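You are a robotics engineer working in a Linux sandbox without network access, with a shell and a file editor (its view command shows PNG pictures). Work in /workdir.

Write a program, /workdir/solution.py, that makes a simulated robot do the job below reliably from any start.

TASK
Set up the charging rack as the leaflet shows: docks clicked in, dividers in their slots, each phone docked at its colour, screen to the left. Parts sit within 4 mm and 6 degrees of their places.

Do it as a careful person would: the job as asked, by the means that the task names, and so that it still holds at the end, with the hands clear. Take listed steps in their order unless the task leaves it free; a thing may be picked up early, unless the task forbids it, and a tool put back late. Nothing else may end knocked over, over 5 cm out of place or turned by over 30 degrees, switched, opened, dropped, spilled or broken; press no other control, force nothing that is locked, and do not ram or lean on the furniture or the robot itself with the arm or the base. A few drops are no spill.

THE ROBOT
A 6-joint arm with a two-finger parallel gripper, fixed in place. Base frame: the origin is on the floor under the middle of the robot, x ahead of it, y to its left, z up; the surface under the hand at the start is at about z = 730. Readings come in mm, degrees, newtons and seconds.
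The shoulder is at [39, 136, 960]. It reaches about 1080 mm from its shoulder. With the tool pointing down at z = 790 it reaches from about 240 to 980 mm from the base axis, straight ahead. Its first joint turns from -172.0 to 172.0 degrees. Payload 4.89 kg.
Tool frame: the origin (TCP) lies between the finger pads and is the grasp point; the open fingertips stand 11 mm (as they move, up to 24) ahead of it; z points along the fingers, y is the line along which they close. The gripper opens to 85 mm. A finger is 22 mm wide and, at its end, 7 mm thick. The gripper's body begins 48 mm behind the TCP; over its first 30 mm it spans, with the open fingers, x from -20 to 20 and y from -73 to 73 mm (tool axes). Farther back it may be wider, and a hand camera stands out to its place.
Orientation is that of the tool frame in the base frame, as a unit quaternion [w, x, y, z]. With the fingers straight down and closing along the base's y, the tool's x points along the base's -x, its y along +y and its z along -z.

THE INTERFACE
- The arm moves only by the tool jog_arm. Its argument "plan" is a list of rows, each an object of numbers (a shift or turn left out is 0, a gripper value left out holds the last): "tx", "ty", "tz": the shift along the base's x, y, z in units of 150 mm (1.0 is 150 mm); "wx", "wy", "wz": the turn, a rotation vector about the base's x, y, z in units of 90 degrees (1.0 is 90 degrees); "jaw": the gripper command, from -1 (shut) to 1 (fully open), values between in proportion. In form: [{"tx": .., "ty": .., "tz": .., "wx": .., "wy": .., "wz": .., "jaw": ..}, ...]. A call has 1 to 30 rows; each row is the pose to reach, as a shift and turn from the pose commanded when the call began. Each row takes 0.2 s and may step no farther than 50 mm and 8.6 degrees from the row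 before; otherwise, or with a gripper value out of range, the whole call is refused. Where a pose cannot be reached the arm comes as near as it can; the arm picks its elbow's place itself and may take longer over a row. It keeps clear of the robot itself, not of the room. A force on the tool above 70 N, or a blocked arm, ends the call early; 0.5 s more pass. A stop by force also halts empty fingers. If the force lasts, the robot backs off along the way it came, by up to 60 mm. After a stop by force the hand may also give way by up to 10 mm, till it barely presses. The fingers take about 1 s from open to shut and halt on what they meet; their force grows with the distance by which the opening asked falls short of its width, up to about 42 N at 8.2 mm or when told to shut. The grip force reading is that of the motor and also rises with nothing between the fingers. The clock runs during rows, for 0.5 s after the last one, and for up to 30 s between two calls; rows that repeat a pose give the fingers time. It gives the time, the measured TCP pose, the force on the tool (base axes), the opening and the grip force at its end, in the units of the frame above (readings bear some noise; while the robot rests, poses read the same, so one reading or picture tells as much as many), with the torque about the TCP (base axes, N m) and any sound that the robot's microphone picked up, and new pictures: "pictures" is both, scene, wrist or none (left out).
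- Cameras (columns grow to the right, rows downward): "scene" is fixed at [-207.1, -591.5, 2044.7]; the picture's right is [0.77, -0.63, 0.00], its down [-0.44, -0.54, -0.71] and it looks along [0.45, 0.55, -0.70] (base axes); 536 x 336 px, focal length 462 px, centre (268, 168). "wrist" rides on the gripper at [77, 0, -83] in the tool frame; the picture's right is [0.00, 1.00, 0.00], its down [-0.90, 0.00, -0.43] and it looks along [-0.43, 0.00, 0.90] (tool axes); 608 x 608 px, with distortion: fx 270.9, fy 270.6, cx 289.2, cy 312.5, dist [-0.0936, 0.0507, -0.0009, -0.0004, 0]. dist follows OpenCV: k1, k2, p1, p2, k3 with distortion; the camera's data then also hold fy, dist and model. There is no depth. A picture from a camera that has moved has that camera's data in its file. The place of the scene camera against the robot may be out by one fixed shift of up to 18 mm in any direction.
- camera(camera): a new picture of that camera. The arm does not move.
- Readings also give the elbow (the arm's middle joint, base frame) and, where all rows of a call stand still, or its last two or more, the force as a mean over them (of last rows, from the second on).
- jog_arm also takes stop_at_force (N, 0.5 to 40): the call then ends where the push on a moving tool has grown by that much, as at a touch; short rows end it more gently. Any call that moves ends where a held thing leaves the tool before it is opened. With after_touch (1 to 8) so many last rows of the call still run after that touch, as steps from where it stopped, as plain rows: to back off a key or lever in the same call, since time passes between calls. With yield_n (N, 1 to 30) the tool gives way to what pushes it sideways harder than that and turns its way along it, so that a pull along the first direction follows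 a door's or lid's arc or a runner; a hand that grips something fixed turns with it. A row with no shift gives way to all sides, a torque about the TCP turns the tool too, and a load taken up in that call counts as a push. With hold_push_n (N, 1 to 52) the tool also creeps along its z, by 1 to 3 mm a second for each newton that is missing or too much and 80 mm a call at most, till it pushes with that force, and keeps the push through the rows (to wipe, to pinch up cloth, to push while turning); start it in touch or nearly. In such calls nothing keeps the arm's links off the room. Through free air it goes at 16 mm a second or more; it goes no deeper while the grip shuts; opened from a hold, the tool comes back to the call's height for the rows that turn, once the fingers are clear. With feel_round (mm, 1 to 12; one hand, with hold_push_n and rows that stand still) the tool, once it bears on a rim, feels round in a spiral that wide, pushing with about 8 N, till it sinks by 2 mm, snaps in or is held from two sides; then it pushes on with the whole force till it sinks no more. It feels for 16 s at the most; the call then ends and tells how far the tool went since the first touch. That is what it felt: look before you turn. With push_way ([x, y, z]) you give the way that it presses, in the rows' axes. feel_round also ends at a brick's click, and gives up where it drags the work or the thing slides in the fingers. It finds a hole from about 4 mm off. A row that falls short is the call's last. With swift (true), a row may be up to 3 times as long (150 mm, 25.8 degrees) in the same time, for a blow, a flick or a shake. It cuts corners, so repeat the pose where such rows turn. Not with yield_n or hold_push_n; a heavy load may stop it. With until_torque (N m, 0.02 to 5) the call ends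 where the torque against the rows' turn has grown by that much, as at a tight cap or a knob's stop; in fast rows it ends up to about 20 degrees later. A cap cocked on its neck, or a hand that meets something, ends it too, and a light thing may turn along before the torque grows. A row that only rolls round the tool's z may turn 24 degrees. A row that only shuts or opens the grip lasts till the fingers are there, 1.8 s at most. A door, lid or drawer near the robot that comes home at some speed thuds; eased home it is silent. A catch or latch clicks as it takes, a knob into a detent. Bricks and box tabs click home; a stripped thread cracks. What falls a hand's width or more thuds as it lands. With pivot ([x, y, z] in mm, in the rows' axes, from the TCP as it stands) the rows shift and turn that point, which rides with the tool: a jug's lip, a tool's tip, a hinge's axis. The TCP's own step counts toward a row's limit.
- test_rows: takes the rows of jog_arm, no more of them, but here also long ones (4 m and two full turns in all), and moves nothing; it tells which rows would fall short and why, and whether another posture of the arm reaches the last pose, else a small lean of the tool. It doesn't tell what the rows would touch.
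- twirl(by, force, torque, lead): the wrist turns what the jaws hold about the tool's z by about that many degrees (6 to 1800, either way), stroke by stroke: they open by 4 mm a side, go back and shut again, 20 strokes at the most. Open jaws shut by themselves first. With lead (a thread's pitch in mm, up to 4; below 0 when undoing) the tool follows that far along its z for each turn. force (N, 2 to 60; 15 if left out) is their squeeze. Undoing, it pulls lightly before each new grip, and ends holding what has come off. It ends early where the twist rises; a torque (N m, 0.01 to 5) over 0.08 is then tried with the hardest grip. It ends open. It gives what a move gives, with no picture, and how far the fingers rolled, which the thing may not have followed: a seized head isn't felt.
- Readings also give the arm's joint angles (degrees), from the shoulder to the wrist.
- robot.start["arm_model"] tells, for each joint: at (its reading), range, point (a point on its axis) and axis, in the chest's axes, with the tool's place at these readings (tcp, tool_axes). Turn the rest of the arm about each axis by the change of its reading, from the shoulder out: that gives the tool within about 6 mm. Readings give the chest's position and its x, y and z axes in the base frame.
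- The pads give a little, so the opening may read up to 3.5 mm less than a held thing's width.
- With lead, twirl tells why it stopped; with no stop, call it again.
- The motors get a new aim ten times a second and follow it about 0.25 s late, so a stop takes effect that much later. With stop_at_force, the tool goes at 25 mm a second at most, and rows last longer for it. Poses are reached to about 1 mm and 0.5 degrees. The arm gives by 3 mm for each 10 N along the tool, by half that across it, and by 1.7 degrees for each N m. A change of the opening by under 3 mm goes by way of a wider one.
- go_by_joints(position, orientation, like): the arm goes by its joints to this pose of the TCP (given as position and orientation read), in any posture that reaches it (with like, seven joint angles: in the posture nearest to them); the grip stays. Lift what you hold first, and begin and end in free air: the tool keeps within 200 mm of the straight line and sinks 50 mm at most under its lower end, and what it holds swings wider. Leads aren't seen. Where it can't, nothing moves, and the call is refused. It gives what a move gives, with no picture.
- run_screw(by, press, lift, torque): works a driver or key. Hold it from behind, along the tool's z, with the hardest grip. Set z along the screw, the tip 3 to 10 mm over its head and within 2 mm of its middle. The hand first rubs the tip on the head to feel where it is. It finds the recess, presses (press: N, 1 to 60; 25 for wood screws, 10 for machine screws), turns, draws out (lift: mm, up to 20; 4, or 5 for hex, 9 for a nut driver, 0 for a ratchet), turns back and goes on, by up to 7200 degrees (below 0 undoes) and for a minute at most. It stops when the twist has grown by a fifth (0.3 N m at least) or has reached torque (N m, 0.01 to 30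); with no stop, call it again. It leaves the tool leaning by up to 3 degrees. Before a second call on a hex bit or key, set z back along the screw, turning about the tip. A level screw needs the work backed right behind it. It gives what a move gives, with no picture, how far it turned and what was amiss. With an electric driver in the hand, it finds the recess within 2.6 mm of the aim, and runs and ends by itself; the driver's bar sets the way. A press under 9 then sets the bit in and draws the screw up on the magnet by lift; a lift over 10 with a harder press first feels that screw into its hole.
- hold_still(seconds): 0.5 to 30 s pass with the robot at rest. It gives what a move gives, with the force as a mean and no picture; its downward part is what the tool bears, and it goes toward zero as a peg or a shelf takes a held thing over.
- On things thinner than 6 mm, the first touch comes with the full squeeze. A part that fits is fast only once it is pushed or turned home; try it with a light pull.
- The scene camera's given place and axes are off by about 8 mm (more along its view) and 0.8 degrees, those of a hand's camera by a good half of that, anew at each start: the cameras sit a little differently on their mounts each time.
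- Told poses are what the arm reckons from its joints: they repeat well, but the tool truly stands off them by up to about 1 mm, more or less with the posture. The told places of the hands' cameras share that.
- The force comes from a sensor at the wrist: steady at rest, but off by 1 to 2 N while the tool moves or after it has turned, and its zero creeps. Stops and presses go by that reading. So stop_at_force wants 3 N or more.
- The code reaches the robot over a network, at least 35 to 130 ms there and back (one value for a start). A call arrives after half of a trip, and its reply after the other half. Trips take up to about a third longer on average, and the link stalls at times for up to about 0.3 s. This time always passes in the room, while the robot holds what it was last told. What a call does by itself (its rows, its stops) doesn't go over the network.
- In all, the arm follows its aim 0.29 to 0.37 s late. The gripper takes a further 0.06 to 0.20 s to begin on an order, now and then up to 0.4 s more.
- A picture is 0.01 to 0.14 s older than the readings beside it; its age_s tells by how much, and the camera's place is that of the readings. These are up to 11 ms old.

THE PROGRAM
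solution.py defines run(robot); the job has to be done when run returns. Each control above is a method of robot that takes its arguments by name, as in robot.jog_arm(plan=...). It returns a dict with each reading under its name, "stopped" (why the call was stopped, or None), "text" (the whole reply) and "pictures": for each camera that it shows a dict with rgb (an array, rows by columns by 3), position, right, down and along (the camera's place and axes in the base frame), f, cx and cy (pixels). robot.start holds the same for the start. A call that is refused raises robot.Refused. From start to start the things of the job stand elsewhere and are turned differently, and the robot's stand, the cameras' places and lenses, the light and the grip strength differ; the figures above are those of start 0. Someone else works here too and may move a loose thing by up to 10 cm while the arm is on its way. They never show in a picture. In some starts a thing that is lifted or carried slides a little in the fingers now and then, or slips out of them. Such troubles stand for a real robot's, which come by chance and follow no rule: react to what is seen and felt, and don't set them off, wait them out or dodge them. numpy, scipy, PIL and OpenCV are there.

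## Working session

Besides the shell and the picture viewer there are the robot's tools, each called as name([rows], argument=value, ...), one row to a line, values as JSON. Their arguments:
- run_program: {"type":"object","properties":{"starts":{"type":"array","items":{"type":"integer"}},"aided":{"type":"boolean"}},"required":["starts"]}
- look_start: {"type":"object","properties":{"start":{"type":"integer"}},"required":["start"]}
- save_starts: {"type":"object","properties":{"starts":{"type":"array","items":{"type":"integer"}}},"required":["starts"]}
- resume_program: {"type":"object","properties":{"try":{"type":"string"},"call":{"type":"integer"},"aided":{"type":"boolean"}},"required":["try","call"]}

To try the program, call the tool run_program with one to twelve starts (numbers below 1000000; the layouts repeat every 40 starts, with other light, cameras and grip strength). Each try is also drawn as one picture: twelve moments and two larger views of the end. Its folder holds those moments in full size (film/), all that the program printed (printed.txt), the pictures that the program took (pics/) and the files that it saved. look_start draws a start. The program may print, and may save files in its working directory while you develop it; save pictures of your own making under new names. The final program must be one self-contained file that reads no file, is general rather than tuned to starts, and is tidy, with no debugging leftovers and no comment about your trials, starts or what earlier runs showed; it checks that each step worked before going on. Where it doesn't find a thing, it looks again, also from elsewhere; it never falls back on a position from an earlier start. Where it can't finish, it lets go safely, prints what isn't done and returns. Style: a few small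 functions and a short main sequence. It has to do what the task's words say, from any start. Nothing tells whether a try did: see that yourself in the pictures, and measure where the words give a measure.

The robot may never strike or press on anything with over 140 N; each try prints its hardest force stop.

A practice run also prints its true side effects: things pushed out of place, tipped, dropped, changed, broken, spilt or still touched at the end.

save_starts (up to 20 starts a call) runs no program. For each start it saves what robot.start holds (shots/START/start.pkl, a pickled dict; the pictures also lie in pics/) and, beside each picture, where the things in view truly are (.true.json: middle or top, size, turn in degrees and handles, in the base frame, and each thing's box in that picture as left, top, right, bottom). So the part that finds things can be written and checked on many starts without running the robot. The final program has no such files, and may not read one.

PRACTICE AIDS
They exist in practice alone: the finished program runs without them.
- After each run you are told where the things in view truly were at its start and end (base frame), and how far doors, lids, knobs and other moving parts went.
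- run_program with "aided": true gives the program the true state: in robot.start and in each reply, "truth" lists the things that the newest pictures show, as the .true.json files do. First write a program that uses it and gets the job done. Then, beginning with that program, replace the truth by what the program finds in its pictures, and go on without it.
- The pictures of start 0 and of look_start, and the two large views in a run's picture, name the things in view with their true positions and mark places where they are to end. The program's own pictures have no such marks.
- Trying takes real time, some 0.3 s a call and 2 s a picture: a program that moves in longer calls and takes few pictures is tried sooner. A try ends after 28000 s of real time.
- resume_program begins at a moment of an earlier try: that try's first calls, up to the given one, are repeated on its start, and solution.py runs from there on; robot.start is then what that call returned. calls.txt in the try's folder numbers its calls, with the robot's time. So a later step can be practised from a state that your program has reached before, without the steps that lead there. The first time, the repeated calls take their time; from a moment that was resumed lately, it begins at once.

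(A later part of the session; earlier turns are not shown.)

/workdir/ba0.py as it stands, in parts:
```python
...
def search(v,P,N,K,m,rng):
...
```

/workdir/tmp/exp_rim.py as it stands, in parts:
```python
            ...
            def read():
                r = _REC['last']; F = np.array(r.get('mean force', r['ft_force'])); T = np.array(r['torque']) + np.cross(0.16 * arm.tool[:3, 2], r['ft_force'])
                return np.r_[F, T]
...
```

```bash
cd /workdir && cat src/d_see.py; cat dev.py build.py kit.py
```

```text
# ---------------------------------------------------------------- finding things

class Evidence:
    """What the views show beyond the things that are known."""

    def __init__(self, views, known):
        self.layers = []
        for view in views:
            depth, paint = view.expected(known)
            self.layers.append((view, depth, np.take_along_axis(view.like, paint.astype(int)[None], 0)[0]))

    def gains(self, points, paints):
        """For each view: which points it shows, and how much better the paints suit them."""
        weights = np.where(paints == PAINTS.index("glass"), 0.3, 1)
        for view, depth, before in self.layers:
            pixels = view.pixels(points)
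            seen = view.inside(pixels)
            u, v = np.moveaxis(np.where(seen[..., None], pixels + 0.5, 0).astype(int), -1, 0)
            seen &= norm(points - view.eye, axis=-1) < depth[v, u] + 2
            yield view, seen, weights * np.tanh(np.float32(view.like[paints, v, u] - before[v, u]) / CLEARLY)

    def weigh(self, shape, poses):
        """For each pose of the shape: the pixels that speak for it less those against it,
        and the pixels that have a say."""
        spots, areas, paints = shape.spots
        points, areas = mapped(poses, spots), areas @ np.swapaxes(poses[:, :3, :3], 1, 2)
        net, voting = 0.0, 0.0
        for view, seen, gain in self.gains(points, paints):
            back = view.eye - points
            size = seen * np.maximum((areas * back).sum(-1), 0) / norm(back, axis=-1) ** 3 * view.focal.prod()
            net, voting = net + (size * gain).sum(-1), voting + (size * (0.8 * np.abs(gain) + 0.2)).sum(-1)
        return net, voting

    def seeds(self, shape, heights, area, count):
        """Separate points in `area`, a box, where the views agree on the shape's paint."""
        spans = [np.arange(-reach, reach, 4.0) + middle for middle, reach in zip(place(area)[:2], extent(area))]
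        grid = np.stack(np.meshgrid(*spans, heights, indexing="ij"), -1)
        votes = [(seen * gain, seen) for _, seen, gain in self.gains(grid, shape.paints[0])]
        score = sum(vote for vote, _ in votes) / (sum(seen for _, seen in votes) + 0.25 * len(votes) + 0.25)
        score = ndimage.gaussian_filter(np.maximum(score, 0) ** 2, (shape.size.max() / 50,) * 2 + (0,))
        peaks = (score == ndimage.maximum_filter(score, (19, 19, 99))) & (score > 0.01)
        return grid[peaks][np.argsort(-score[peaks])[:count]]

    def climb(self, shape, poses, spread, keep=1, rounds=14, brood=20):
        """The best thing that small random steps from the `keep` best of `poses` lead to."""
        chance = np.random.default_rng(0)
        poses = np.array(poses)
        poses = poses[np.argsort(-self.weigh(shape, poses)[0])[:keep]]
        for scale in np.geomspace(1, 0.1, rounds):
            steps = chance.normal(size=(brood, len(poses), 6)) * spread * scale
            steps *= chance.random(steps.shape) < 0.6
            steps[0] = 0
            trials = stepped(poses, steps)
            if spread[2]:
                trials = above_table(shape, trials)
            score = self.weigh(shape, trials.reshape(-1, 4, 4))[0].reshape(brood, -1)
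            poses = trials[score.argmax(0), np.arange(len(poses))]
        return Thing(shape, poses[score.max(0).argmax()])

    def worth(self, thing):
        return self.weigh(thing.shape, thing.pose[None])[0][0]

    def supports(self, shape, poses):
        """For each pose: from 1, where all pixels speak for the shape, to -1, where all speak against it."""
        net, voting = self.weigh(shape, poses)
        return net / (voting + 50)

    def support(self, thing):
        return self.supports(thing.shape, thing.pose[None])[0]


def stepped(poses, steps):
    """The poses, turned about their own places and shifted; both in the base's axes."""
    moved = turn(*np.moveaxis(steps[..., 3:], -1, 0)) @ poses
    moved[..., :3, 3] = place(poses) + steps[..., :3]
    return moved


def above_table(shape, poses):
    """The poses, raised where the shape would sink into the table."""
    poses[..., 2, 3] += np.maximum(TABLE - mapped(poses, shape.corners)[..., 2].min(-1), 0)
    return poses


def outline(view, thing, others):
    """The visible points of the thing's outline, their outward directions and their paints."""
    points, a, b, index = thing.shape.edges
    radius, paints = thing.shape.rounded * (index == 0), thing.shape.paints[index]
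    points, a, b = mapped(thing.pose, points), a @ thing.pose[:3, :3].T, b @ thing.pose[:3, :3].T
    back = view.eye - points
    outward = unit(np.cross(np.cross(a, b), back))
    outward *= np.sign((outward * (a + b)).sum(1))[:, None]
    keep = (a * back).sum(1) * (b * back).sum(1) < 0
    points, outward = (points + radius[:, None] * outward)[keep], outward[keep]
    own = thing.solids[int(thing.shape.rounded > 0):]
    seen = view.sees(points, np.concatenate([others, own])) & view.sees(points + 1.5 * outward, others)
    return points[seen], outward[seen], np.cross(a, b)[keep][seen], paints[keep][seen]


def match_edges(view, thing, others, span):
    """Finds the thing's outline in the picture, up to `span` mm from where it is expected.
    Gives the points in the thing's frame, their pixels and the edges' normals there."""
    points, outward, along, paints = outline(view, thing, others)
    at = view.pixels(points)
    tangent = unit(view.pixels(points + along) - at)
    normal = view.pixels(points + outward) - at
    normal -= tangent * (normal * tangent).sum(1)[:, None]
    reach = np.clip(span * norm(normal, axis=1), 1.5, 14)[:, None]
    normal = unit(normal)
    ticks = np.arange(-17, 17.1, 0.5)
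    lines = (at[:, None] + ticks[:, None] * normal[:, None])[None] + np.multiply.outer([-1, 0, 1], tangent)[:, :, None]
    v, u = lines[..., 1], lines[..., 0]
    sample = functools.partial(ndimage.map_coordinates, output=float, order=1)
    colour = np.stack([sample(view.image[..., k], [v, u]).mean(0) for k in range(3)], -1)
    own = sample(view.like, [np.broadcast_to(paints[:, None], u[1].shape), v[1], u[1]])
    slope = norm(ndimage.gaussian_filter1d(colour, 1.5, axis=1, order=1), axis=2)
    leaves = np.clip((np.roll(own, 4, axis=1) - np.roll(own, -4, axis=1)) / CLEARLY, 0.02, 1)
    peak = (slope >= np.roll(slope, 1, axis=1)) & (slope > np.roll(slope, -1, axis=1)) & (np.abs(ticks) <= reach)
    score = peak * np.sqrt(slope) * leaves * np.exp(-(ticks / reach) ** 2)
    best, rows = score.argmax(1), np.arange(len(points))
    low, top, high = (slope[rows, best + k] for k in (-1, 0, 1))
    offset = ticks[best] + 0.25 * (low - high) / np.minimum(low - 2 * top + high, -1e-6)
    found = (score[rows, best] > 0.2) & (top > 2.5)
    return mapped(inv(thing.pose), points[found]), (at + offset[:, None] * normal)[found], normal[found], len(points)


def misfits(view, pose, match):
    points, pixels, normals, _ = match
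    return ((view.pixels(mapped(pose, points)) - pixels) * normals).sum(1)


def softened(errors, scale):
    """Errors whose squares add up to a cost that outliers hardly raise."""
    return np.sign(errors) * np.sqrt(np.log1p((errors / scale) ** 2))


def fit(things, views, known, slack, spans=(4, 2.5, 1.5), frame=None):
    """Moves the things, as one body, onto their edges in the views. `slack` tells how far
    they are likely to be off along and about the axes of `frame`, by default the first's own.
    Gives the share of the outline that matches in the end."""
    frame = things[0].pose if frame is None else frame
    starts, step = [thing.pose for thing in things], np.zeros(6)

    def poses(step):
        return [frame @ nudge(step * slack) @ inv(frame) @ start for start in starts]

    def errors(step):
        moved = poses(step)
        return np.concatenate([misfits(view, moved[k], match) for view, k, match in matches])

    for span in spans:
        matches = [(view, k, match_edges(view, thing, solids_of(set(known) - {thing}), span))
                   for view in views for k, thing in enumerate(things)]
        trust = np.sqrt(40 / (40 + len(errors(step))))
        step = least_squares(lambda step: np.r_[trust * softened(errors(step), 0.25 * span + 0.3), step], step).x
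        for thing, pose in zip(things, poses(step)):
            thing.pose = pose
    return (np.abs(errors(step)) < 1).sum() / (sum(match[3] for _, _, match in matches) + 3)


def calibrate(rack, views, known):
    """Fits the rack's pose together with the camera's seat on the hand, and gives the latter."""
    start, step = rack.pose, np.zeros(12)

    def errors(step):
        rack.pose = start @ nudge(step[:6] * [9, 9, 9, 0.2, 0.2, 3])
        for view in views:
            view.pose = view.told @ nudge(step[6:] * [5, 5, 5, 0.5, 0.5, 0.5])
        return np.concatenate([misfits(view, rack.pose, match) for view, match in zip(views, matches)])

    for spans in ((6, 3, 2), None, None):
        matches = []
        for view in views:
            seen = Thing(RACK, rack.pose)
            if spans:
                seen = Evidence([view], []).climb(RACK, [rack.pose], (8, 8, 0, 0, 0, 1))
                fit([seen], [view], known, [5, 5, 5, 0.5, 0.5, 1], spans)
            matches.append(match_edges(view, seen, solids_of(set(known) - {rack}), 1.5))
        step = least_squares(lambda step: np.r_[softened(errors(step), 3 if spans else 0.7), step], step).x
        left = errors(step)
    dbg('calibrated', step[6:] * [5, 5, 5, 0.5, 0.5, 0.5], step_of(rack.pose), np.median(np.abs(left)), len(left))
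    return inv(views[0].told) @ views[0].pose


def standing(evidence, shape, height, spins, around):
    """Likely things of this shape that stand flat, with their origin at `height`."""
    offsets = list(itertools.product((-20, 20), range(-90, 91, 30), [0]))
    return [evidence.climb(shape, [shift(*seed) @ turn(z=spin) @ shift(*offset)
                                   for spin in spins for offset in offsets], (12, 12, 0, 0, 0, 6), keep=2)
            for seed in evidence.seeds(shape, [height], box((900, 900, 1), around), 8)]


def find_rack(view):
    """The rack, or None."""
    evidence = Evidence([view], [])
    found = standing(evidence, RACK, TABLE + 21, range(-30, 31, 15), place(view.tool) + [100, 0, 0])
    rack = max(found, key=evidence.support, default=None)
    if rack is None or evidence.support(rack) < 0.45:
        return None
    dbg('rack', evidence.support(rack))
    return rack if fit([rack], [view], [], [8, 8, 8, 0.5, 0.5, 3], (8, 5, 3, 2)) > 0.3 else None


def read_labels(views, rack):
    """The phones' shapes in the order of the rack's colour labels, from the left."""
    labels = mapped(rack.pose, place(RACK.boxes[-6:]))
    paints = np.array([[phone.paints[0]] for phone in PHONES])
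    match = sum(seen * gain for _, seen, gain in Evidence(views, []).gains(labels, paints))
    return [PHONES[k] for k in linear_sum_assignment(match.T, maximize=True)[1]]


def stock(evidence, shape, poses):
    """For each pose of a holder: how well the views support the better half of its parts, and their shapes."""
    spots = (poses[:, None] @ shape.places).reshape(-1, 4, 4)
    supports = {part: evidence.supports(part, spots).reshape(len(poses), -1) for part in set(shape.parts)}
    for table in np.stack([supports[part] for part in shape.parts], -1):
        places, parts = linear_sum_assignment(table, maximize=True)
        yield np.sort(table[places, parts])[len(places) // 2:].mean(), [shape.parts[k] for k in parts]


def find_holder(views, known, shape, around):
    """The holder of this shape followed by the parts that stand in it, or None."""
    evidence = Evidence(views, known)
    found = [holder.pose for holder in standing(evidence, shape, TABLE + 18, range(0, 180, 15), around)]
    if not found:
        return None
    poses = (np.array(found)[:, None, None] @ shift(y=np.arange(-24, 25, 4)) @ turn(z=[[0], [180]])).reshape(-1, 4, 4)
    merits, shapes = zip(*stock(evidence, shape, poses))
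    merits = np.c_[merits, evidence.supports(shape, poses)]
    best = merits.sum(1).argmax()
    dbg('holder', merits[best].round(2).tolist())
    if merits[best].min() < 0.3:
        return None
    holder = Thing(shape, poses[best])
    parts = [Thing(part, holder.pose @ spot, holder) for part, spot in zip(shapes[best], shape.places)]
    dbg('stock', *[PAINTS[part.shape.paints[0]][0] + '%.1f' % evidence.support(part) for part in parts])
    group = [holder, *(part for part in parts if evidence.support(part) > 0.6 * merits[best, 0])]
    fit(group, views, [*known, *group], [4, 4, 0.3, 0.1, 0.1, 2], (6, 4, 2.5, 1.5))
    return group


def face(views, known, group):
    """Turns the phone holder and its phones, which all face one way, to where the views show the screens."""
    lead = 0.0
    for phone in group[1:]:
        lead += Evidence(views, set(known) - {phone}).weigh(phone.shape, phone.pose @ turn(z=[0, 180]))[0] @ [1, -1]
    dbg('stock facing', lead)
    for thing in group:
        thing.pose = thing.pose @ turn(z=180 * (lead < 0))


def follow_holder(views, known, group):
    """Moves a holder and the parts in it to where the views show them."""
    evidence, holder = Evidence(views, set(known) - set(group)), group[0]
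    span = range(-120, 121, 20)
    poses = [shift(x, y) @ holder.pose @ turn(z=spin) for x in span for y in span for spin in (-30, -15, 0, 15, 30)]
    starts = [thing.pose for thing in group]
    options = []
    for pose in (holder.pose, evidence.climb(holder.shape, poses, (12, 12, 0, 0, 0, 6), keep=3).pose):
        for thing, start in zip(group, starts):
            thing.pose = pose @ inv(starts[0]) @ start
        fit([holder], views, known, [4, 6, 0.1, 0.05, 0.05, 2], (10, 6, 3, 2))
        options.append(holder.pose @ inv(starts[0]))
    move = max([np.eye(4), *options], key=lambda move: sum(
        evidence.worth(Thing(thing.shape, move @ start)) for thing, start in zip(group, starts)))
    for thing, start in zip(group, starts):
        thing.pose = move @ start
    dbg('followed', step_of(inv(starts[0]) @ holder.pose))


def levelled(shape, pose):
    """The pose, tipped so that one of its axes is upright, and on the table if it is nearly there."""
    axis = np.abs(pose[2, :3]).argmax()
    pose = placed_at(turn(*righting(pose[:3, axis] * np.sign(pose[2, axis]))) @ pose, place(pose))
    height = lowest(pose @ shape.solids) - TABLE
    return shift(z=-height) @ pose if height < 7 else pose


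def is_level(part):
    return np.abs(part.pose[2, :3]).max() > 0.9999


def fit_loose(part, views, known, tilt):
    """Fits a part that lies about; `tilt` tells how far it may be turned unless it lies level."""
    slack = [3, 3, 0.3, 0.03, 0.03, 4] if is_level(part) else [2, 2, 2, tilt, tilt, tilt]
    return fit([part], views, known, slack, frame=shift(*place(part.pose)))


def outline_share(part, views, known):
    """The share of a part's outline that the views show, given some play in its slot."""
    return fit([Thing(part.shape, part.pose)], views, set(known) - {part}, [0.7, 0.7, 0.5, 1.5, 1, 0.5], (2.5, 1.5))


def sighted(evidence, shape, area):
    """Things of this shape, turned any way, that the colours suggest in `area`."""
    chance = np.random.default_rng(1)
    for seed in evidence.seeds(shape, TABLE + np.array([4, 15, 30, 50, 75]), area, 12):
        steps = np.c_[chance.normal(size=(600, 3)) * shape.size.max() / [7, 7, 14],
                      Rotation.random(600, rng=chance).as_rotvec(degrees=True)]
        sides = np.repeat([np.eye(4), turn(x=90), turn(y=90)], 200, axis=0)
        level = shift(*(seed + steps[:, :3] / 2)[:, :2].T) @ turn(z=chance.uniform(0, 360, 600)) @ sides
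        poses = above_table(shape, np.concatenate([stepped(shift(*seed), steps), level]))
        yield evidence.climb(shape, poses, (5, 5, 3, 12, 12, 12), 8)


def can_rest(part, known):
    """Whether the part's core is clear of the known things, and it lies on one of them or on the table."""
    core = part.solids[None, :1] @ box((1, 1, 1))
    inside = collides(core, solids_of(known), -1)[0]
    touches = collides(part.solids[None], solids_of(thing for thing in known if thing.shape is not LEAFLET), 5)[0]
    return not inside and (touches or lowest(part.solids) < TABLE + 6)


def find_loose(views, known, shape, area, hints):
    """The likeliest part of this shape: one of `hints` or one that lies in `area`. None if there is none."""
    evidence, merits, shares = Evidence(views, known), {}, {}

    def judge(part):
        """Notes the part's merit and tells whether it is beyond doubt."""
        if evidence.support(part) < (0.1 if part.base else 0.35) or not can_rest(part, known):
            return False
        shares[part] = outline_share(part, views, known) if part.base else fit_loose(part, views, known, 6)
        merits[part] = shares[part] * evidence.worth(part) * (1.3 if part.base else 1.15 if is_level(part) else 1)
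        dbg('candidate', place(part.pose), shares[part], evidence.support(part), evidence.worth(part))
        return shares[part] * evidence.support(part) > 0.55 and evidence.worth(part) > 1200

    certain = any(map(judge, itertools.chain(hints, sighted(evidence, shape, area))))
    leaders = sorted(merits, key=merits.get, reverse=True)[:1 if certain else 2]
    for pose in (part.pose @ flip for part in leaders if not part.base for flip in shape.flips):
        free = evidence.climb(shape, above_table(shape, np.array([pose] * 3)), (3, 3, 2, 8, 8, 8), 3)
        judge(Thing(shape, levelled(shape, free.pose)))
        judge(free)
    dbg('loose', shape.name, np.sort(list(merits.values()))[::-1][:6].round())
    return max((part for part in merits if shares[part] > 0.35 and merits[part] > 100), key=merits.get, default=None)


def find_leaflets(views, known, around):
    """The leaflets, which lean back on their stands."""
    span = range(-720, 721, 40)
    poses = [shift(around[0] + x, around[1] + y, TABLE) @ turn(y=28) for x in span for y in span if abs(x) < 450]
    leaflets = []
    for _ in range(3):
        evidence = Evidence(views, known + leaflets)
        foot = evidence.climb(LEAFLET_FOOT, poses, (20, 20, 0, 0, 0, 3), keep=4)
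        if evidence.support(foot) > 0.4:
            leaflets.append(Thing(LEAFLET, foot.pose))
            fit(leaflets[-1:], views, known, [8, 8, 0.1, 0.02, 0.1, 1], (12, 8, 5, 3), shift(*place(foot.pose)))
    return leaflets


def support_of(views, thing, known):
    return Evidence(views, set(known) - {thing}).support(thing)


# ---------------------------------------------------------------- development wrapper
import pickle as _pickle, time as _time, traceback as _tb, sys as _sys, os as _os
_run = run
class _Recorder:
    def __init__(s, robot, replay=None):
        s.r=robot; s.Refused=robot.Refused; s.replay=replay or []; s.n=0
        s.f=open('log.pkl','wb')
        s.start=s.replay[0][2] if s.replay else robot.start
        _pickle.dump(('start',{},s.start),s.f)
    def __getattr__(s,name):
        def call(**kw):
            s.n+=1
            rep=s.replay[s.n][2] if s.n<len(s.replay) else getattr(s.r,name)(**kw)
            if s.n<len(s.replay) and s.replay[s.n][0]!=name: raise RuntimeError('replay out of step at %d'%s.n)
            _pickle.dump((name,kw,rep),s.f); s.f.flush()
            _REC['last']=rep if 'time' in rep else _REC.get('last'); _REC['n']=s.n
            return rep
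        return call
_REC={}
def _load(path):
    out=[]
    with open(path,'rb') as f:
        while True:
            try: out.append(_pickle.load(f))
            except EOFError: return out
_DF=[]
_SF=[]
def dbg(*a,job=None):
    if job is not None:
        if not _SF: _SF.append(open('state.pkl','wb'))
        A=[RACK,DOCK,DIVIDER,LEAFLET,*PHONES,HOLDERS[0],HOLDERS[2],HOLDERS[1]]; T=job.things
        _pickle.dump((_REC.get('n'),a[0],job.arm.mount,[(A.index(t.shape),t.pose,T.index(t.base) if t.base in T else None) for t in T],T.index(job.held) if job.held in T else None,job.grasp and tuple(job.grasp)),_SF[0]); _SF[0].flush()
    if not _DF: _DF.append(open(_os.environ.get('DBG','debug.txt'),'w'))
    np.set_printoptions(precision=2,suppress=True,linewidth=200)
    print(f"[{_REC.get('n')} t={(_REC.get('last') or {}).get('time')} cpu={_time.process_time():.0f}]",*[round(float(x),2) if isinstance(x,(float,np.floating)) else x for x in a],file=_DF[0],flush=True)
ROUNDS=6
_DROPS=None
if _DROPS:
    ROUNDS=8
    _carry=Job.carry; _DS={}
    def _dropping(self,end):
        if 'rng' not in _DS:
            _DS['rng']=rng=np.random.default_rng(int(abs(self.rack.pose[:3,3].sum()*1000)))
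            _DS['plan']={k:set(rng.choice(6,n,replace=False).tolist()) for k,n in zip(('dock','divider','phone'),_DROPS)}
        kind=self.held.shape.name.split()[-1]; k=sum(bool(s.part) for s in self.seats if s.shape.name.endswith(kind))
        if k in _DS['plan'][kind]:
            _DS['plan'][kind].remove(k)
            load = inv(self.arm.tool) @ shift(z=[[0], [-SLIDE / 2], [-SLIDE]]) @ self.held.solids
            stops=self.space(self.held).route(self.arm.tool, end, np.concatenate([hand_boxes(self.arm.gap), *load]), 9)
            poses=[self.arm.tool]; marks=[]
            for s in stops: poses+=list(self.arm.reach.line(poses[-1],s,10)); marks.append(len(poses)-1)
            j=int(np.clip(_DS['rng'].uniform(-0.15,1.05),0,1)*(len(poses)-1))
            self.arm.go(*[poses[m] for m in marks if m<j],poses[j])
            self.arm.grip(self.grasp.width+5); self.arm.grip(self.grasp.width-10)
            dbg('EMULATED DROP',kind,j/len(poses),place(self.arm.tool))
            self.check_hold()
        _carry(self,end)
    Job.carry=_dropping
_RESUME=None
def run(robot):
    replay=_load(_RESUME[0])[:_RESUME[1]+1] if _RESUME else None
    _run(_Recorder(robot,replay))
import sys,glob,re
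# usage: build.py [final | dev | exp FILE] [resume_log n]
mode=sys.argv[1] if len(sys.argv)>1 else 'dev'
files=sorted(glob.glob('/workdir/src/*.py'))
rest=sys.argv[2:]
if mode=='exp': files=[f for f in files if not f.endswith('z_job.py') or 'withjob' in open(rest[0]).read()]+[rest[0]]; rest=rest[1:]
t=''.join(open(f).read() for f in files)
if mode=='final':
    t=re.sub(r'(?m)^\s*dbg\(.*\)\n','',t) if False else ''.join(l for l in t.splitlines(True) if not l.lstrip().startswith('dbg('))
else:
    d=open('/workdir/dev.py').read()
    if rest: d=d.replace('_RESUME=None',f'_RESUME=({rest[0]!r},{int(rest[1])})')
    import os
    if os.environ.get('DROPS'): d=d.replace('_DROPS=None','_DROPS='+os.environ['DROPS'])
    t+=d
open('/workdir/solution.py','w').write(t); print(len(t.splitlines()),'lines')
import sys; sys.path.insert(0,'/workdir')
from lib import *
exec(compile(source(os.environ.get('UPTO','y')),'SRC','exec'))
def views(run,mount=np.eye(4),which=None):
    a=Arm.__new__(Arm); out=[]
    P=pics(run)
    for last,p in (P if which is None else [P[k] for k in which]):
        a.take(last); out.append(View(p,mount,a.tool,a.gap))
    return out
def draw(view,things,scale=1,crop=None,known=None):
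    im=cv2.resize(view.image[...,::-1].astype(np.uint8),None,fx=scale,fy=scale,interpolation=cv2.INTER_CUBIC)
    for t in things:
        p=outline(view,t,solids_of(set(known or things)-{t}))[0]
        for u,v in view.pixels(p): cv2.circle(im,(int(((u+.5)*scale-.5)*16),int(((v+.5)*scale-.5)*16)),10,(255,0,255),-1,cv2.LINE_AA,4)
    return im if crop is None else im[int(crop[1]*scale):int(crop[3]*scale),int(crop[0]*scale):int(crop[2]*scale)]
def around_crop(view,things,point,size=70,out=300,known=None):
    s=out/(2*size); im=draw(view,things,s,known=known); u,v=(view.pixels(np.array(point,float))*s).astype(int)
    im=cv2.copyMakeBorder(im,out,out,out,out,cv2.BORDER_CONSTANT); u=np.clip(u,-out//2,im.shape[1]-2*out+out//2); v=np.clip(v,-out//2,im.shape[0]-2*out+out//2)
    return im[v+out-out//2:v+out+out//2,u+out-out//2:u+out+out//2]
def classes(v):
    pal=np.array([(150,200,150),(40,90,140),(160,140,130),(255,255,255),(120,120,120),(0,0,0),(60,0,60),(0,0,255),(255,0,0),(0,160,0),(0,255,255),(255,0,160),(0,128,255)],np.uint8)
    c=v.like[:12].argmax(0); c[v.like[:12].max(0)<0]=12; return pal[c]
ALL=[RACK,DOCK,DIVIDER,LEAFLET,*PHONES,HOLDERS[0],HOLDERS[2],HOLDERS[1]]
def pack(things): return [(ALL.index(t.shape),t.pose) for t in things]
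def unpack(rows): return [Thing(ALL[k],p) for k,p in rows]
class Run:
    def __init__(s,name):
        s.dir=name if os.path.isdir(name) else glob.glob('runs/*'+name)[-1]
        s.L=load(s.dir+'/log.pkl'); s.S=load(s.dir+'/state.pkl'); s.reach=Reach(s.L[0][2])
    def arm(s,n):
        a=Arm.__new__(Arm); a.clicked=True; a.reach=s.reach
        while 'position' not in s.L[n][2]: n-=1
        a.take(s.L[n][2]); return a
    def state(s,n,tag=None):
        c=[x for x in s.S if x[0]<=n and (tag is None or x[1].startswith(tag))][-1]
        T=[Thing(ALL[k],p) for k,p,b in c[3]]
        for t,(k,p,b) in zip(T,c[3]): t.base=None if b is None else T[b]
        return T,(None if c[4] is None else T[c[4]]),c[2],c[5]
    def view(s,n):
        a=s.arm(n); return View(s.L[n][2]['pictures']['wrist'],s.S[0][2],a.tool,a.gap)
    def shots(s,a,b): return [n for n in range(a,min(b+1,len(s.L))) if s.L[n][0]=='camera']
    def truth(s,n): return s.L[n][2].get('truth') or []
```

View /workdir/tmp/m.png

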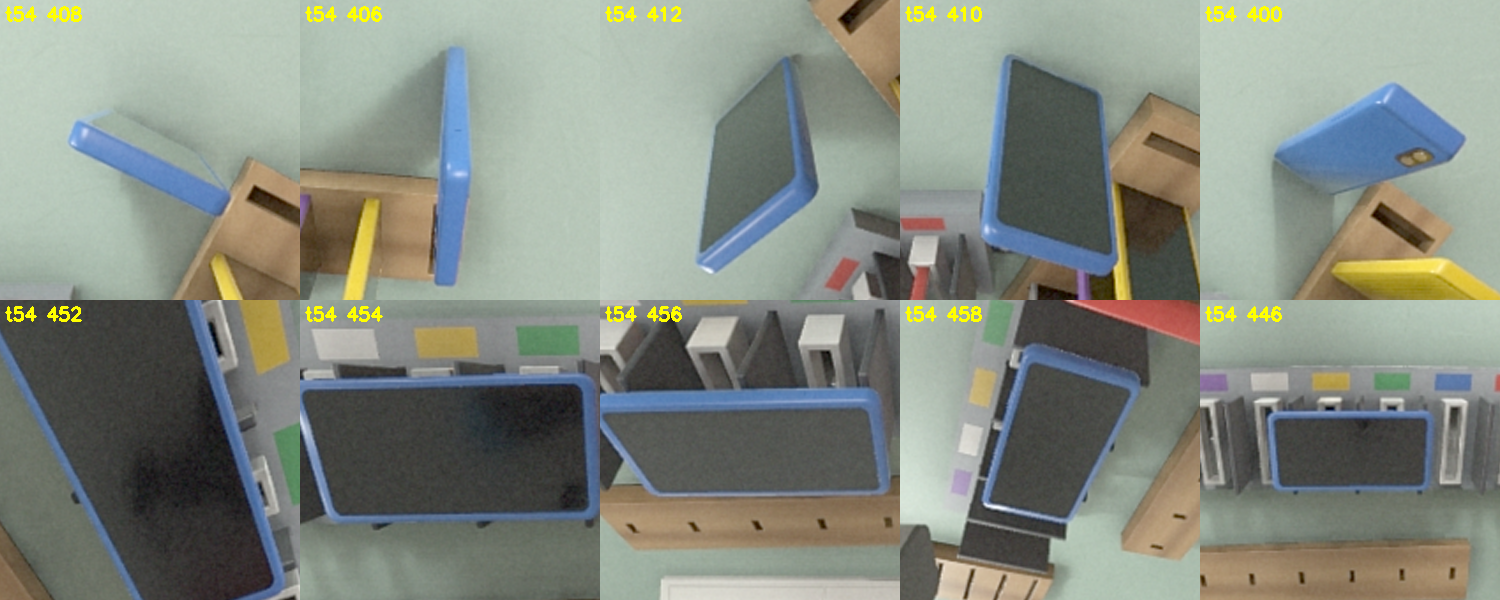

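```bash
cd /workdir && cp -r src tmp/src_v4 && ls runs | tail -40 | tr '\n' ' ' && cat tmp/ed.py && python - <<'E'
import glob,re
rows=[]
for f in sorted(glob.glob('runs/01[4-9]*/debug.txt')):
    L=open(f).read().splitlines()
    for i,l in enumerate(L):
        if ' at pick ' in l:
            m=re.search(r'at pick (.*?) \[(.*)\] (\S+) (\S+)$',l)
            v=[float(x) for x in m[2].split()]
            name=m[1]; z=v[2]
            inholder=(name=='dock' and abs(z-760.5)<1.5) or (name=='divider' and abs(z-766)<1.5) or ('phone' in name and abs(z-796)<1.5)
            if not inholder:
                nxt=[x.split('] ',1)[1][:40] for x in L[i+1:i+12] if 'TROUBLE' in x][:1]
                rows.append((float(m[4]),float(m[3]),name,round(z),f.split('/')[1],l.split()[0],nxt))
for r in sorted(rows): print(*r)
E
```

```text
011_start139 011_start157 012_start161 012_start162 012_start166 012_start179 013_start162 013_start179 014_start201 014_start206 014_start219 014_start242 014_start250 014_start277 015_start179 015_start201 015_start206 015_start242 015_start251 015_start263 015_start265 015_start271 016_start31 017_start47 017_start48 017_start60 017_start64 017_start70 017_start71 017_start73 017_start76 018_start47 019_start49 019_start52 019_start53 019_start54 019_start55 019_start56 019_start58 019_start61 def sub(f,a,b,cnt=1):
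    t=open(f).read(); assert t.count(a)>=1,(f,a); open(f,'w').write(t.replace(a,b,cnt))
def between(f,a,b,new):
    t=open(f).read(); i=t.index(a); j=t.index(b,i) if b else len(t); open(f,'w').write(t[:i]+new+t[j:])
-0.99 0.0 divider 732 019_start49 [250 ['TROUBLE the divider has moved']
-0.98 0.0 dock 739 015_start206 [27 ['TROUBLE the dock has moved']
-0.98 0.01 dock 752 017_start47 [27 ['TROUBLE the dock has moved']
-0.98 0.01 dock 752 018_start47 [27 ['TROUBLE the dock has moved']
-0.94 0.0 divider 789 014_start250 [321 ['TROUBLE the divider has moved']
-0.48 0.06 divider 775 014_start250 [375 ['TROUBLE the divider has moved']
-0.27 0.11 divider 785 014_start250 [338 ['TROUBLE the divider has moved']
-0.02 0.11 divider 778 014_start206 [419 ['TROUBLE the divider has moved']
0.09 0.03 divider 770 014_start250 [357 ['TROUBLE the divider has moved']
0.19 0.47 blue phone 734 019_start54 [425 ['TROUBLE the blue phone does not go home']
0.36 0.41 blue phone 808 019_start54 [690 []
0.57 0.35 dock 739 014_start277 [85 []
0.57 0.78 blue phone 791 019_start54 [414 []
0.64 0.54 blue phone 734 015_start242 [455 ['TROUBLE the blue phone does not go home']
0.66 0.29 dock 748 015_start206 [127 ['TROUBLE the dock has moved']
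0.68 0.69 blue phone 734 019_start54 [701 []
0.72 0.79 divider 732 017_start47 [251 []
0.75 0.39 divider 796 017_start47 [321 ['TROUBLE the divider is not free to grip']
0.79 0.42 dock 739 014_start277 [75 []
0.84 0.59 divider 732 014_start242 [318 []
0.84 0.9 dock 754 017_start70 [43 []
0.85 0.23 divider 793 017_start47 [301 ['TROUBLE the divider has moved']
0.85 0.78 dock 737 017_start47 [47 []
0.85 0.78 dock 737 018_start47 [47 []
0.85 0.81 white phone 772 015_start265 [439 []
0.86 0.83 white phone 772 015_start265 [449 []
0.86 0.86 white phone 773 015_start265 [479 ['TROUBLE the white phone cannot be turned']
0.87 0.66 dock 751 014_start201 [27 []
0.87 0.67 dock 751 015_start201 [27 []
0.87 0.7 white phone 772 015_start265 [499 []
0.87 0.72 white phone 792 015_start265 [429 []
0.87 0.8 white phone 772 015_start265 [529 []
0.88 0.73 divider 768 019_start53 [162 []
0.88 0.79 white phone 772 015_start265 [569 []
0.88 0.8 white phone 772 015_start265 [509 []
0.88 0.82 divider 768 018_start47 [288 []
0.89 0.49 dock 739 015_start265 [37 []
0.89 0.51 dock 739 019_start58 [27 []
0.89 0.71 divider 731 015_start242 [290 ['TROUBLE the divider is not in the finger']
0.89 0.74 white phone 772 015_start265 [549 ['TROUBLE the white phone cannot be turned']
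0.89 0.75 divider 796 017_start47 [353 ['TROUBLE the divider is not in the finger']
0.89 0.75 white phone 772 015_start265 [679 ['TROUBLE the white phone cannot be turned']
0.89 0.75 white phone 772 015_start265 [729 []
0.89 0.78 white phone 772 015_start265 [459 []
0.89 0.78 white phone 772 015_start265 [659 []
0.89 0.78 white phone 772 015_start265 [799 []
0.89 0.79 white phone 772 015_start265 [519 []
0.89 0.79 white phone 773 015_start265 [469 ['TROUBLE the white phone cannot be turned']
0.9 0.65 divider 778 019_start55 [231 []
0.9 0.68 divider 731 015_start242 [265 ['TROUBLE the divider is not in the finger']
0.9 0.74 white phone 772 015_start265 [539 ['TROUBLE the white phone cannot be turned']
0.9 0.75 white phone 772 015_start265 [689 ['TROUBLE the white phone cannot be turned']
0.9 0.75 white phone 772 015_start265 [779 []
0.9 0.78 white phone 772 015_start265 [639 []
0.9 0.78 white phone 772 015_start265 [669 []
0.9 0.78 white phone 772 015_start265 [709 []
0.9 0.78 white phone 772 015_start265 [759 ['TROUBLE the white phone cannot be turned']
0.9 0.79 white phone 772 015_start265 [599 []
0.9 0.79 white phone 772 015_start265 [719 []
0.91 0.47 dock 739 014_start206 [37 []
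0.91 0.59 dock 738 014_start250 [27 []
0.91 0.75 white phone 772 015_start265 [589 []
0.91 0.75 white phone 772 015_start265 [749 ['TROUBLE the white phone cannot be turned']
0.91 0.75 white phone 772 015_start265 [809 []
0.91 0.77 white phone 772 015_start265 [619 ['TROUBLE the white phone cannot be turned']
0.91 0.77 white phone 772 015_start265 [789 []
0.91 0.77 white phone 772 015_start265 [859 []
0.91 0.78 white phone 772 015_start265 [609 ['TROUBLE the white phone cannot be turned']
0.91 0.78 white phone 772 015_start265 [829 ['TROUBLE the white phone cannot be turned']
0.91 0.8 white phone 772 015_start265 [649 []
0.91 0.86 white phone 772 015_start265 [579 []
0.92 0.37 dock 739 019_start58 [37 []
0.92 0.7 white phone 772 015_start265 [819 ['TROUBLE the white phone cannot be turned']
0.92 0.75 white phone 772 015_start265 [849 []
0.92 0.78 divider 764 014_start201 [173 []
0.92 0.79 white phone 772 015_start265 [879 []
0.92 0.81 divider 764 014_start201 [157 []
0.92 0.81 divider 764 015_start201 [183 []
0.92 0.81 white phone 772 015_start265 [739 []
0.93 0.7 blue phone 805 015_start242 [507 []
0.93 0.72 dock 753 017_start71 [107 []
0.93 0.77 dock 759 015_start206 [221 ['TROUBLE no dock can be grasped']
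0.93 0.77 white phone 772 015_start265 [889 ['TROUBLE the white phone cannot be turned']
0.93 0.78 divider 764 015_start201 [200 []
0.93 0.81 white phone 772 015_start265 [899 ['TROUBLE the white phone cannot be turned']
0.93 0.95 divider 732 019_start49 [227 ['TROUBLE the divider is not in the finger']
0.94 0.68 dock 739 015_start179 [73 ['TROUBLE the dock is not in the fingers']
0.94 0.7 dock 752 017_start70 [27 []
0.94 0.73 dock 739 015_start179 [56 ['TROUBLE the dock is not in the fingers']
0.94 0.77 white phone 772 015_start265 [869 []
0.94 0.89 dock 751 014_start277 [27 []
0.95 0.31 dock 739 017_start47 [57 []
0.95 0.31 dock 739 018_start47 [57 []
0.95 0.64 dock 739 014_start219 [43 []
0.95 0.65 dock 739 014_start219 [53 []
0.95 0.66 dock 739 015_start265 [27 []
0.95 0.72 dock 739 017_start71 [119 []
0.95 0.73 red phone 794 014_start201 [267 []
0.95 0.73 yellow phone 794 014_start201 [323 []
0.95 0.74 blue phone 794 014_start201 [283 []
0.95 0.84 yellow phone 734 018_start47 [392 []
0.95 0.93 dock 751 014_start219 [27 []
0.95 0.95 divider 732 019_start54 [327 []
0.95 0.97 dock 750 015_start265 [84 []
0.96 0.52 dock 739 015_start263 [150 ['TROUBLE the dock is not in the fingers']
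0.96 0.61 dock 739 015_start263 [140 ['TROUBLE the dock is not in the fingers']
0.96 0.75 dock 739 015_start271 [56 []
0.96 0.76 divider 731 015_start242 [315 []
0.96 0.77 green phone 794 014_start201 [303 []
0.96 0.78 white phone 794 014_start201 [339 []
0.96 0.81 dock 752 014_start250 [58 []
0.96 0.82 purple phone 794 014_start201 [355 []
0.96 0.87 divider 732 019_start53 [303 ['TROUBLE the divider is not in the finger']
0.96 0.9 dock 752 017_start47 [75 []
0.96 0.9 dock 752 018_start47 [75 []
0.96 0.92 dock 772 019_start56 [56 []
0.96 0.96 dock 751 015_start242 [73 []
0.97 0.03 divider 806 014_start250 [392 ['TROUBLE the divider has moved']
0.97 0.52 dock 739 019_start61 [83 []
0.97 0.54 dock 739 014_start206 [27 []
0.97 0.55 divider 732 019_start49 [192 ['TROUBLE the divider is not in the finger']
0.97 0.73 dock 751 014_start242 [27 []
0.97 0.76 dock 751 015_start242 [27 []
0.97 0.77 dock 739 014_start250 [37 []
0.97 0.78 dock 739 015_start251 [100 []
0.97 0.78 dock 750 017_start76 [27 []
0.97 0.79 purple phone 745 019_start58 [468 []
0.97 0.81 divider 732 019_start53 [443 ['TROUBLE the divider is not in the finger']
0.97 0.83 divider 732 015_start242 [240 ['TROUBLE the divider is not in the finger']
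0.97 0.83 divider 732 019_start49 [343 ['TROUBLE the divider is not in the finger']
0.97 0.83 divider 732 019_start53 [268 ['TROUBLE the divider is not in the finger']
0.97 0.84 divider 732 019_start53 [233 ['TROUBLE the divider is not in the finger']
0.97 0.84 dock 751 019_start53 [27 []
0.97 0.85 dock 751 019_start61 [27 []
0.97 0.86 divider 732 019_start53 [373 ['TROUBLE the divider is not in the finger']
0.97 0.86 dock 751 017_start64 [27 []
0.97 0.86 dock 751 019_start58 [54 []
0.97 0.88 dock 752 019_start54 [120 []
0.97 0.89 dock 751 015_start265 [55 ['TROUBLE the dock is not in the fingers']
0.97 0.9 dock 751 017_start73 [44 []
0.97 0.9 dock 752 015_start271 [27 ['TROUBLE the dock is not in the fingers']
0.97 0.92 dock 751 019_start52 [43 []
0.97 0.92 dock 751 019_start55 [27 []
0.97 0.92 dock 753 017_start73 [27 []
0.97 0.92 dock 753 019_start49 [43 []
0.97 0.94 divider 732 019_start53 [408 ['TROUBLE the divider is not in the finger']
0.97 0.95 divider 731 015_start242 [230 ['TROUBLE the divider is not in the finger']
0.97 0.95 divider 731 019_start49 [217 ['TROUBLE the divider is not in the finger']
0.97 0.95 divider 731 019_start49 [268 ['TROUBLE the divider is not in the finger']
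0.97 0.95 divider 731 019_start49 [293 ['TROUBLE the divider is not in the finger']
0.97 0.95 divider 731 019_start49 [318 ['TROUBLE the divider is not in the finger']
0.97 0.95 divider 732 019_start52 [250 []
0.97 0.96 dock 751 014_start242 [43 []
0.97 0.96 dock 751 015_start242 [44 ['TROUBLE the dock is not in the fingers']
0.97 0.96 dock 751 015_start251 [44 []
0.97 0.97 dock 752 019_start55 [120 []
0.97 0.98 dock 751 019_start49 [27 []
0.98 0.68 divider 732 019_start54 [294 ['TROUBLE the divider is not in the finger']
0.98 0.71 dock 758 019_start61 [73 []
0.98 0.73 divider 742 017_start60 [161 []
0.98 0.73 dock 739 015_start271 [66 []
0.98 0.78 dock 750 015_start251 [27 []
0.98 0.8 dock 739 015_start263 [177 []
0.98 0.81 divider 732 019_start53 [338 ['TROUBLE the divider is not in the finger']
0.98 0.81 dock 748 015_start251 [90 []
0.98 0.83 dock 739 015_start179 [100 []
0.98 0.84 divider 732 019_start61 [253 ['TROUBLE the divider is not in the finger']
0.98 0.84 divider 747 019_start58 [297 []
0.98 0.85 dock 759 015_start201 [90 []
0.98 0.86 dock 751 019_start53 [120 []
0.98 0.87 dock 758 014_start201 [107 []
0.98 0.87 dock 758 015_start201 [73 []
0.98 0.87 dock 759 015_start201 [122 []
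0.98 0.88 divider 731 019_start61 [303 ['TROUBLE the divider is not in the finger']
0.98 0.88 divider 731 019_start61 [328 ['TROUBLE the divider is not in the finger']
0.98 0.88 divider 732 019_start61 [203 ['TROUBLE the divider is not in the finger']
0.98 0.88 divider 732 019_start61 [353 ['TROUBLE the divider is not in the finger']
0.98 0.88 dock 759 014_start201 [43 []
0.98 0.88 dock 759 014_start201 [75 []
0.98 0.89 divider 731 019_start61 [278 ['TROUBLE the divider is not in the finger']
0.98 0.89 dock 751 017_start48 [27 []
0.98 0.89 dock 751 019_start52 [27 []
0.98 0.89 dock 753 017_start71 [27 []
0.98 0.89 dock 758 014_start201 [59 []
0.98 0.89 dock 759 015_start201 [106 []
0.98 0.89 dock 759 015_start201 [44 ['TROUBLE the dock is not in the fingers']
0.98 0.89 dock 759 017_start48 [44 []
0.98 0.89 dock 759 019_start56 [88 []
0.98 0.9 divider 731 019_start54 [317 []
0.98 0.9 divider 731 019_start58 [270 ['TROUBLE the divider is not in the finger']
0.98 0.9 dock 751 014_start277 [43 []
0.98 0.9 dock 758 015_start201 [139 []
0.98 0.91 dock 759 014_start201 [91 []
0.98 0.91 dock 759 019_start58 [149 []
0.98 0.92 dock 759 015_start206 [186 ['TROUBLE the dock does not go home']
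0.98 0.93 dock 759 014_start206 [132 []
0.98 0.93 dock 759 019_start56 [137 []
0.98 0.94 divider 731 015_start263 [301 ['TROUBLE the divider is not in the finger']
0.98 0.94 dock 759 015_start265 [152 []
0.98 0.95 divider 731 015_start263 [326 ['TROUBLE the divider is not in the finger']
0.98 0.95 divider 731 015_start263 [336 ['TROUBLE the divider is not in the finger']
0.98 0.95 divider 731 015_start263 [361 ['TROUBLE the divider is not in the finger']
0.98 0.95 divider 731 015_start263 [386 ['TROUBLE the divider is not in the finger']
0.98 0.95 divider 731 015_start263 [411 ['TROUBLE the divider is not in the finger']
0.98 0.95 divider 731 015_start263 [436 ['TROUBLE the divider is not in the finger']
0.98 0.95 divider 731 019_start53 [258 ['TROUBLE the divider is not in the finger']
0.98 0.95 divider 731 019_start53 [293 ['TROUBLE the divider is not in the finger']
0.98 0.95 divider 731 019_start53 [328 ['TROUBLE the divider is not in the finger']
0.98 0.95 divider 731 019_start53 [363 ['TROUBLE the divider is not in the finger']
0.98 0.95 divider 731 019_start53 [398 ['TROUBLE the divider is not in the finger']
0.98 0.95 divider 731 019_start53 [433 ['TROUBLE the divider is not in the finger']
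0.98 0.95 divider 732 015_start263 [276 ['TROUBLE the divider is not in the finger']
0.98 0.95 dock 763 019_start58 [100 []
0.98 0.96 dock 770 019_start52 [105 []
0.98 0.97 dock 751 015_start179 [27 ['TROUBLE the dock is not in the fingers']
0.98 0.97 dock 751 017_start76 [44 []
0.99 0.63 divider 742 019_start53 [223 ['TROUBLE the divider is not in the finger']
0.99 0.8 dock 753 017_start60 [27 []
0.99 0.84 divider 731 015_start263 [266 ['TROUBLE the divider is not in the finger']
0.99 0.86 divider 732 019_start61 [228 ['TROUBLE the divider is not in the finger']
0.99 0.87 divider 731 019_start52 [240 []
```

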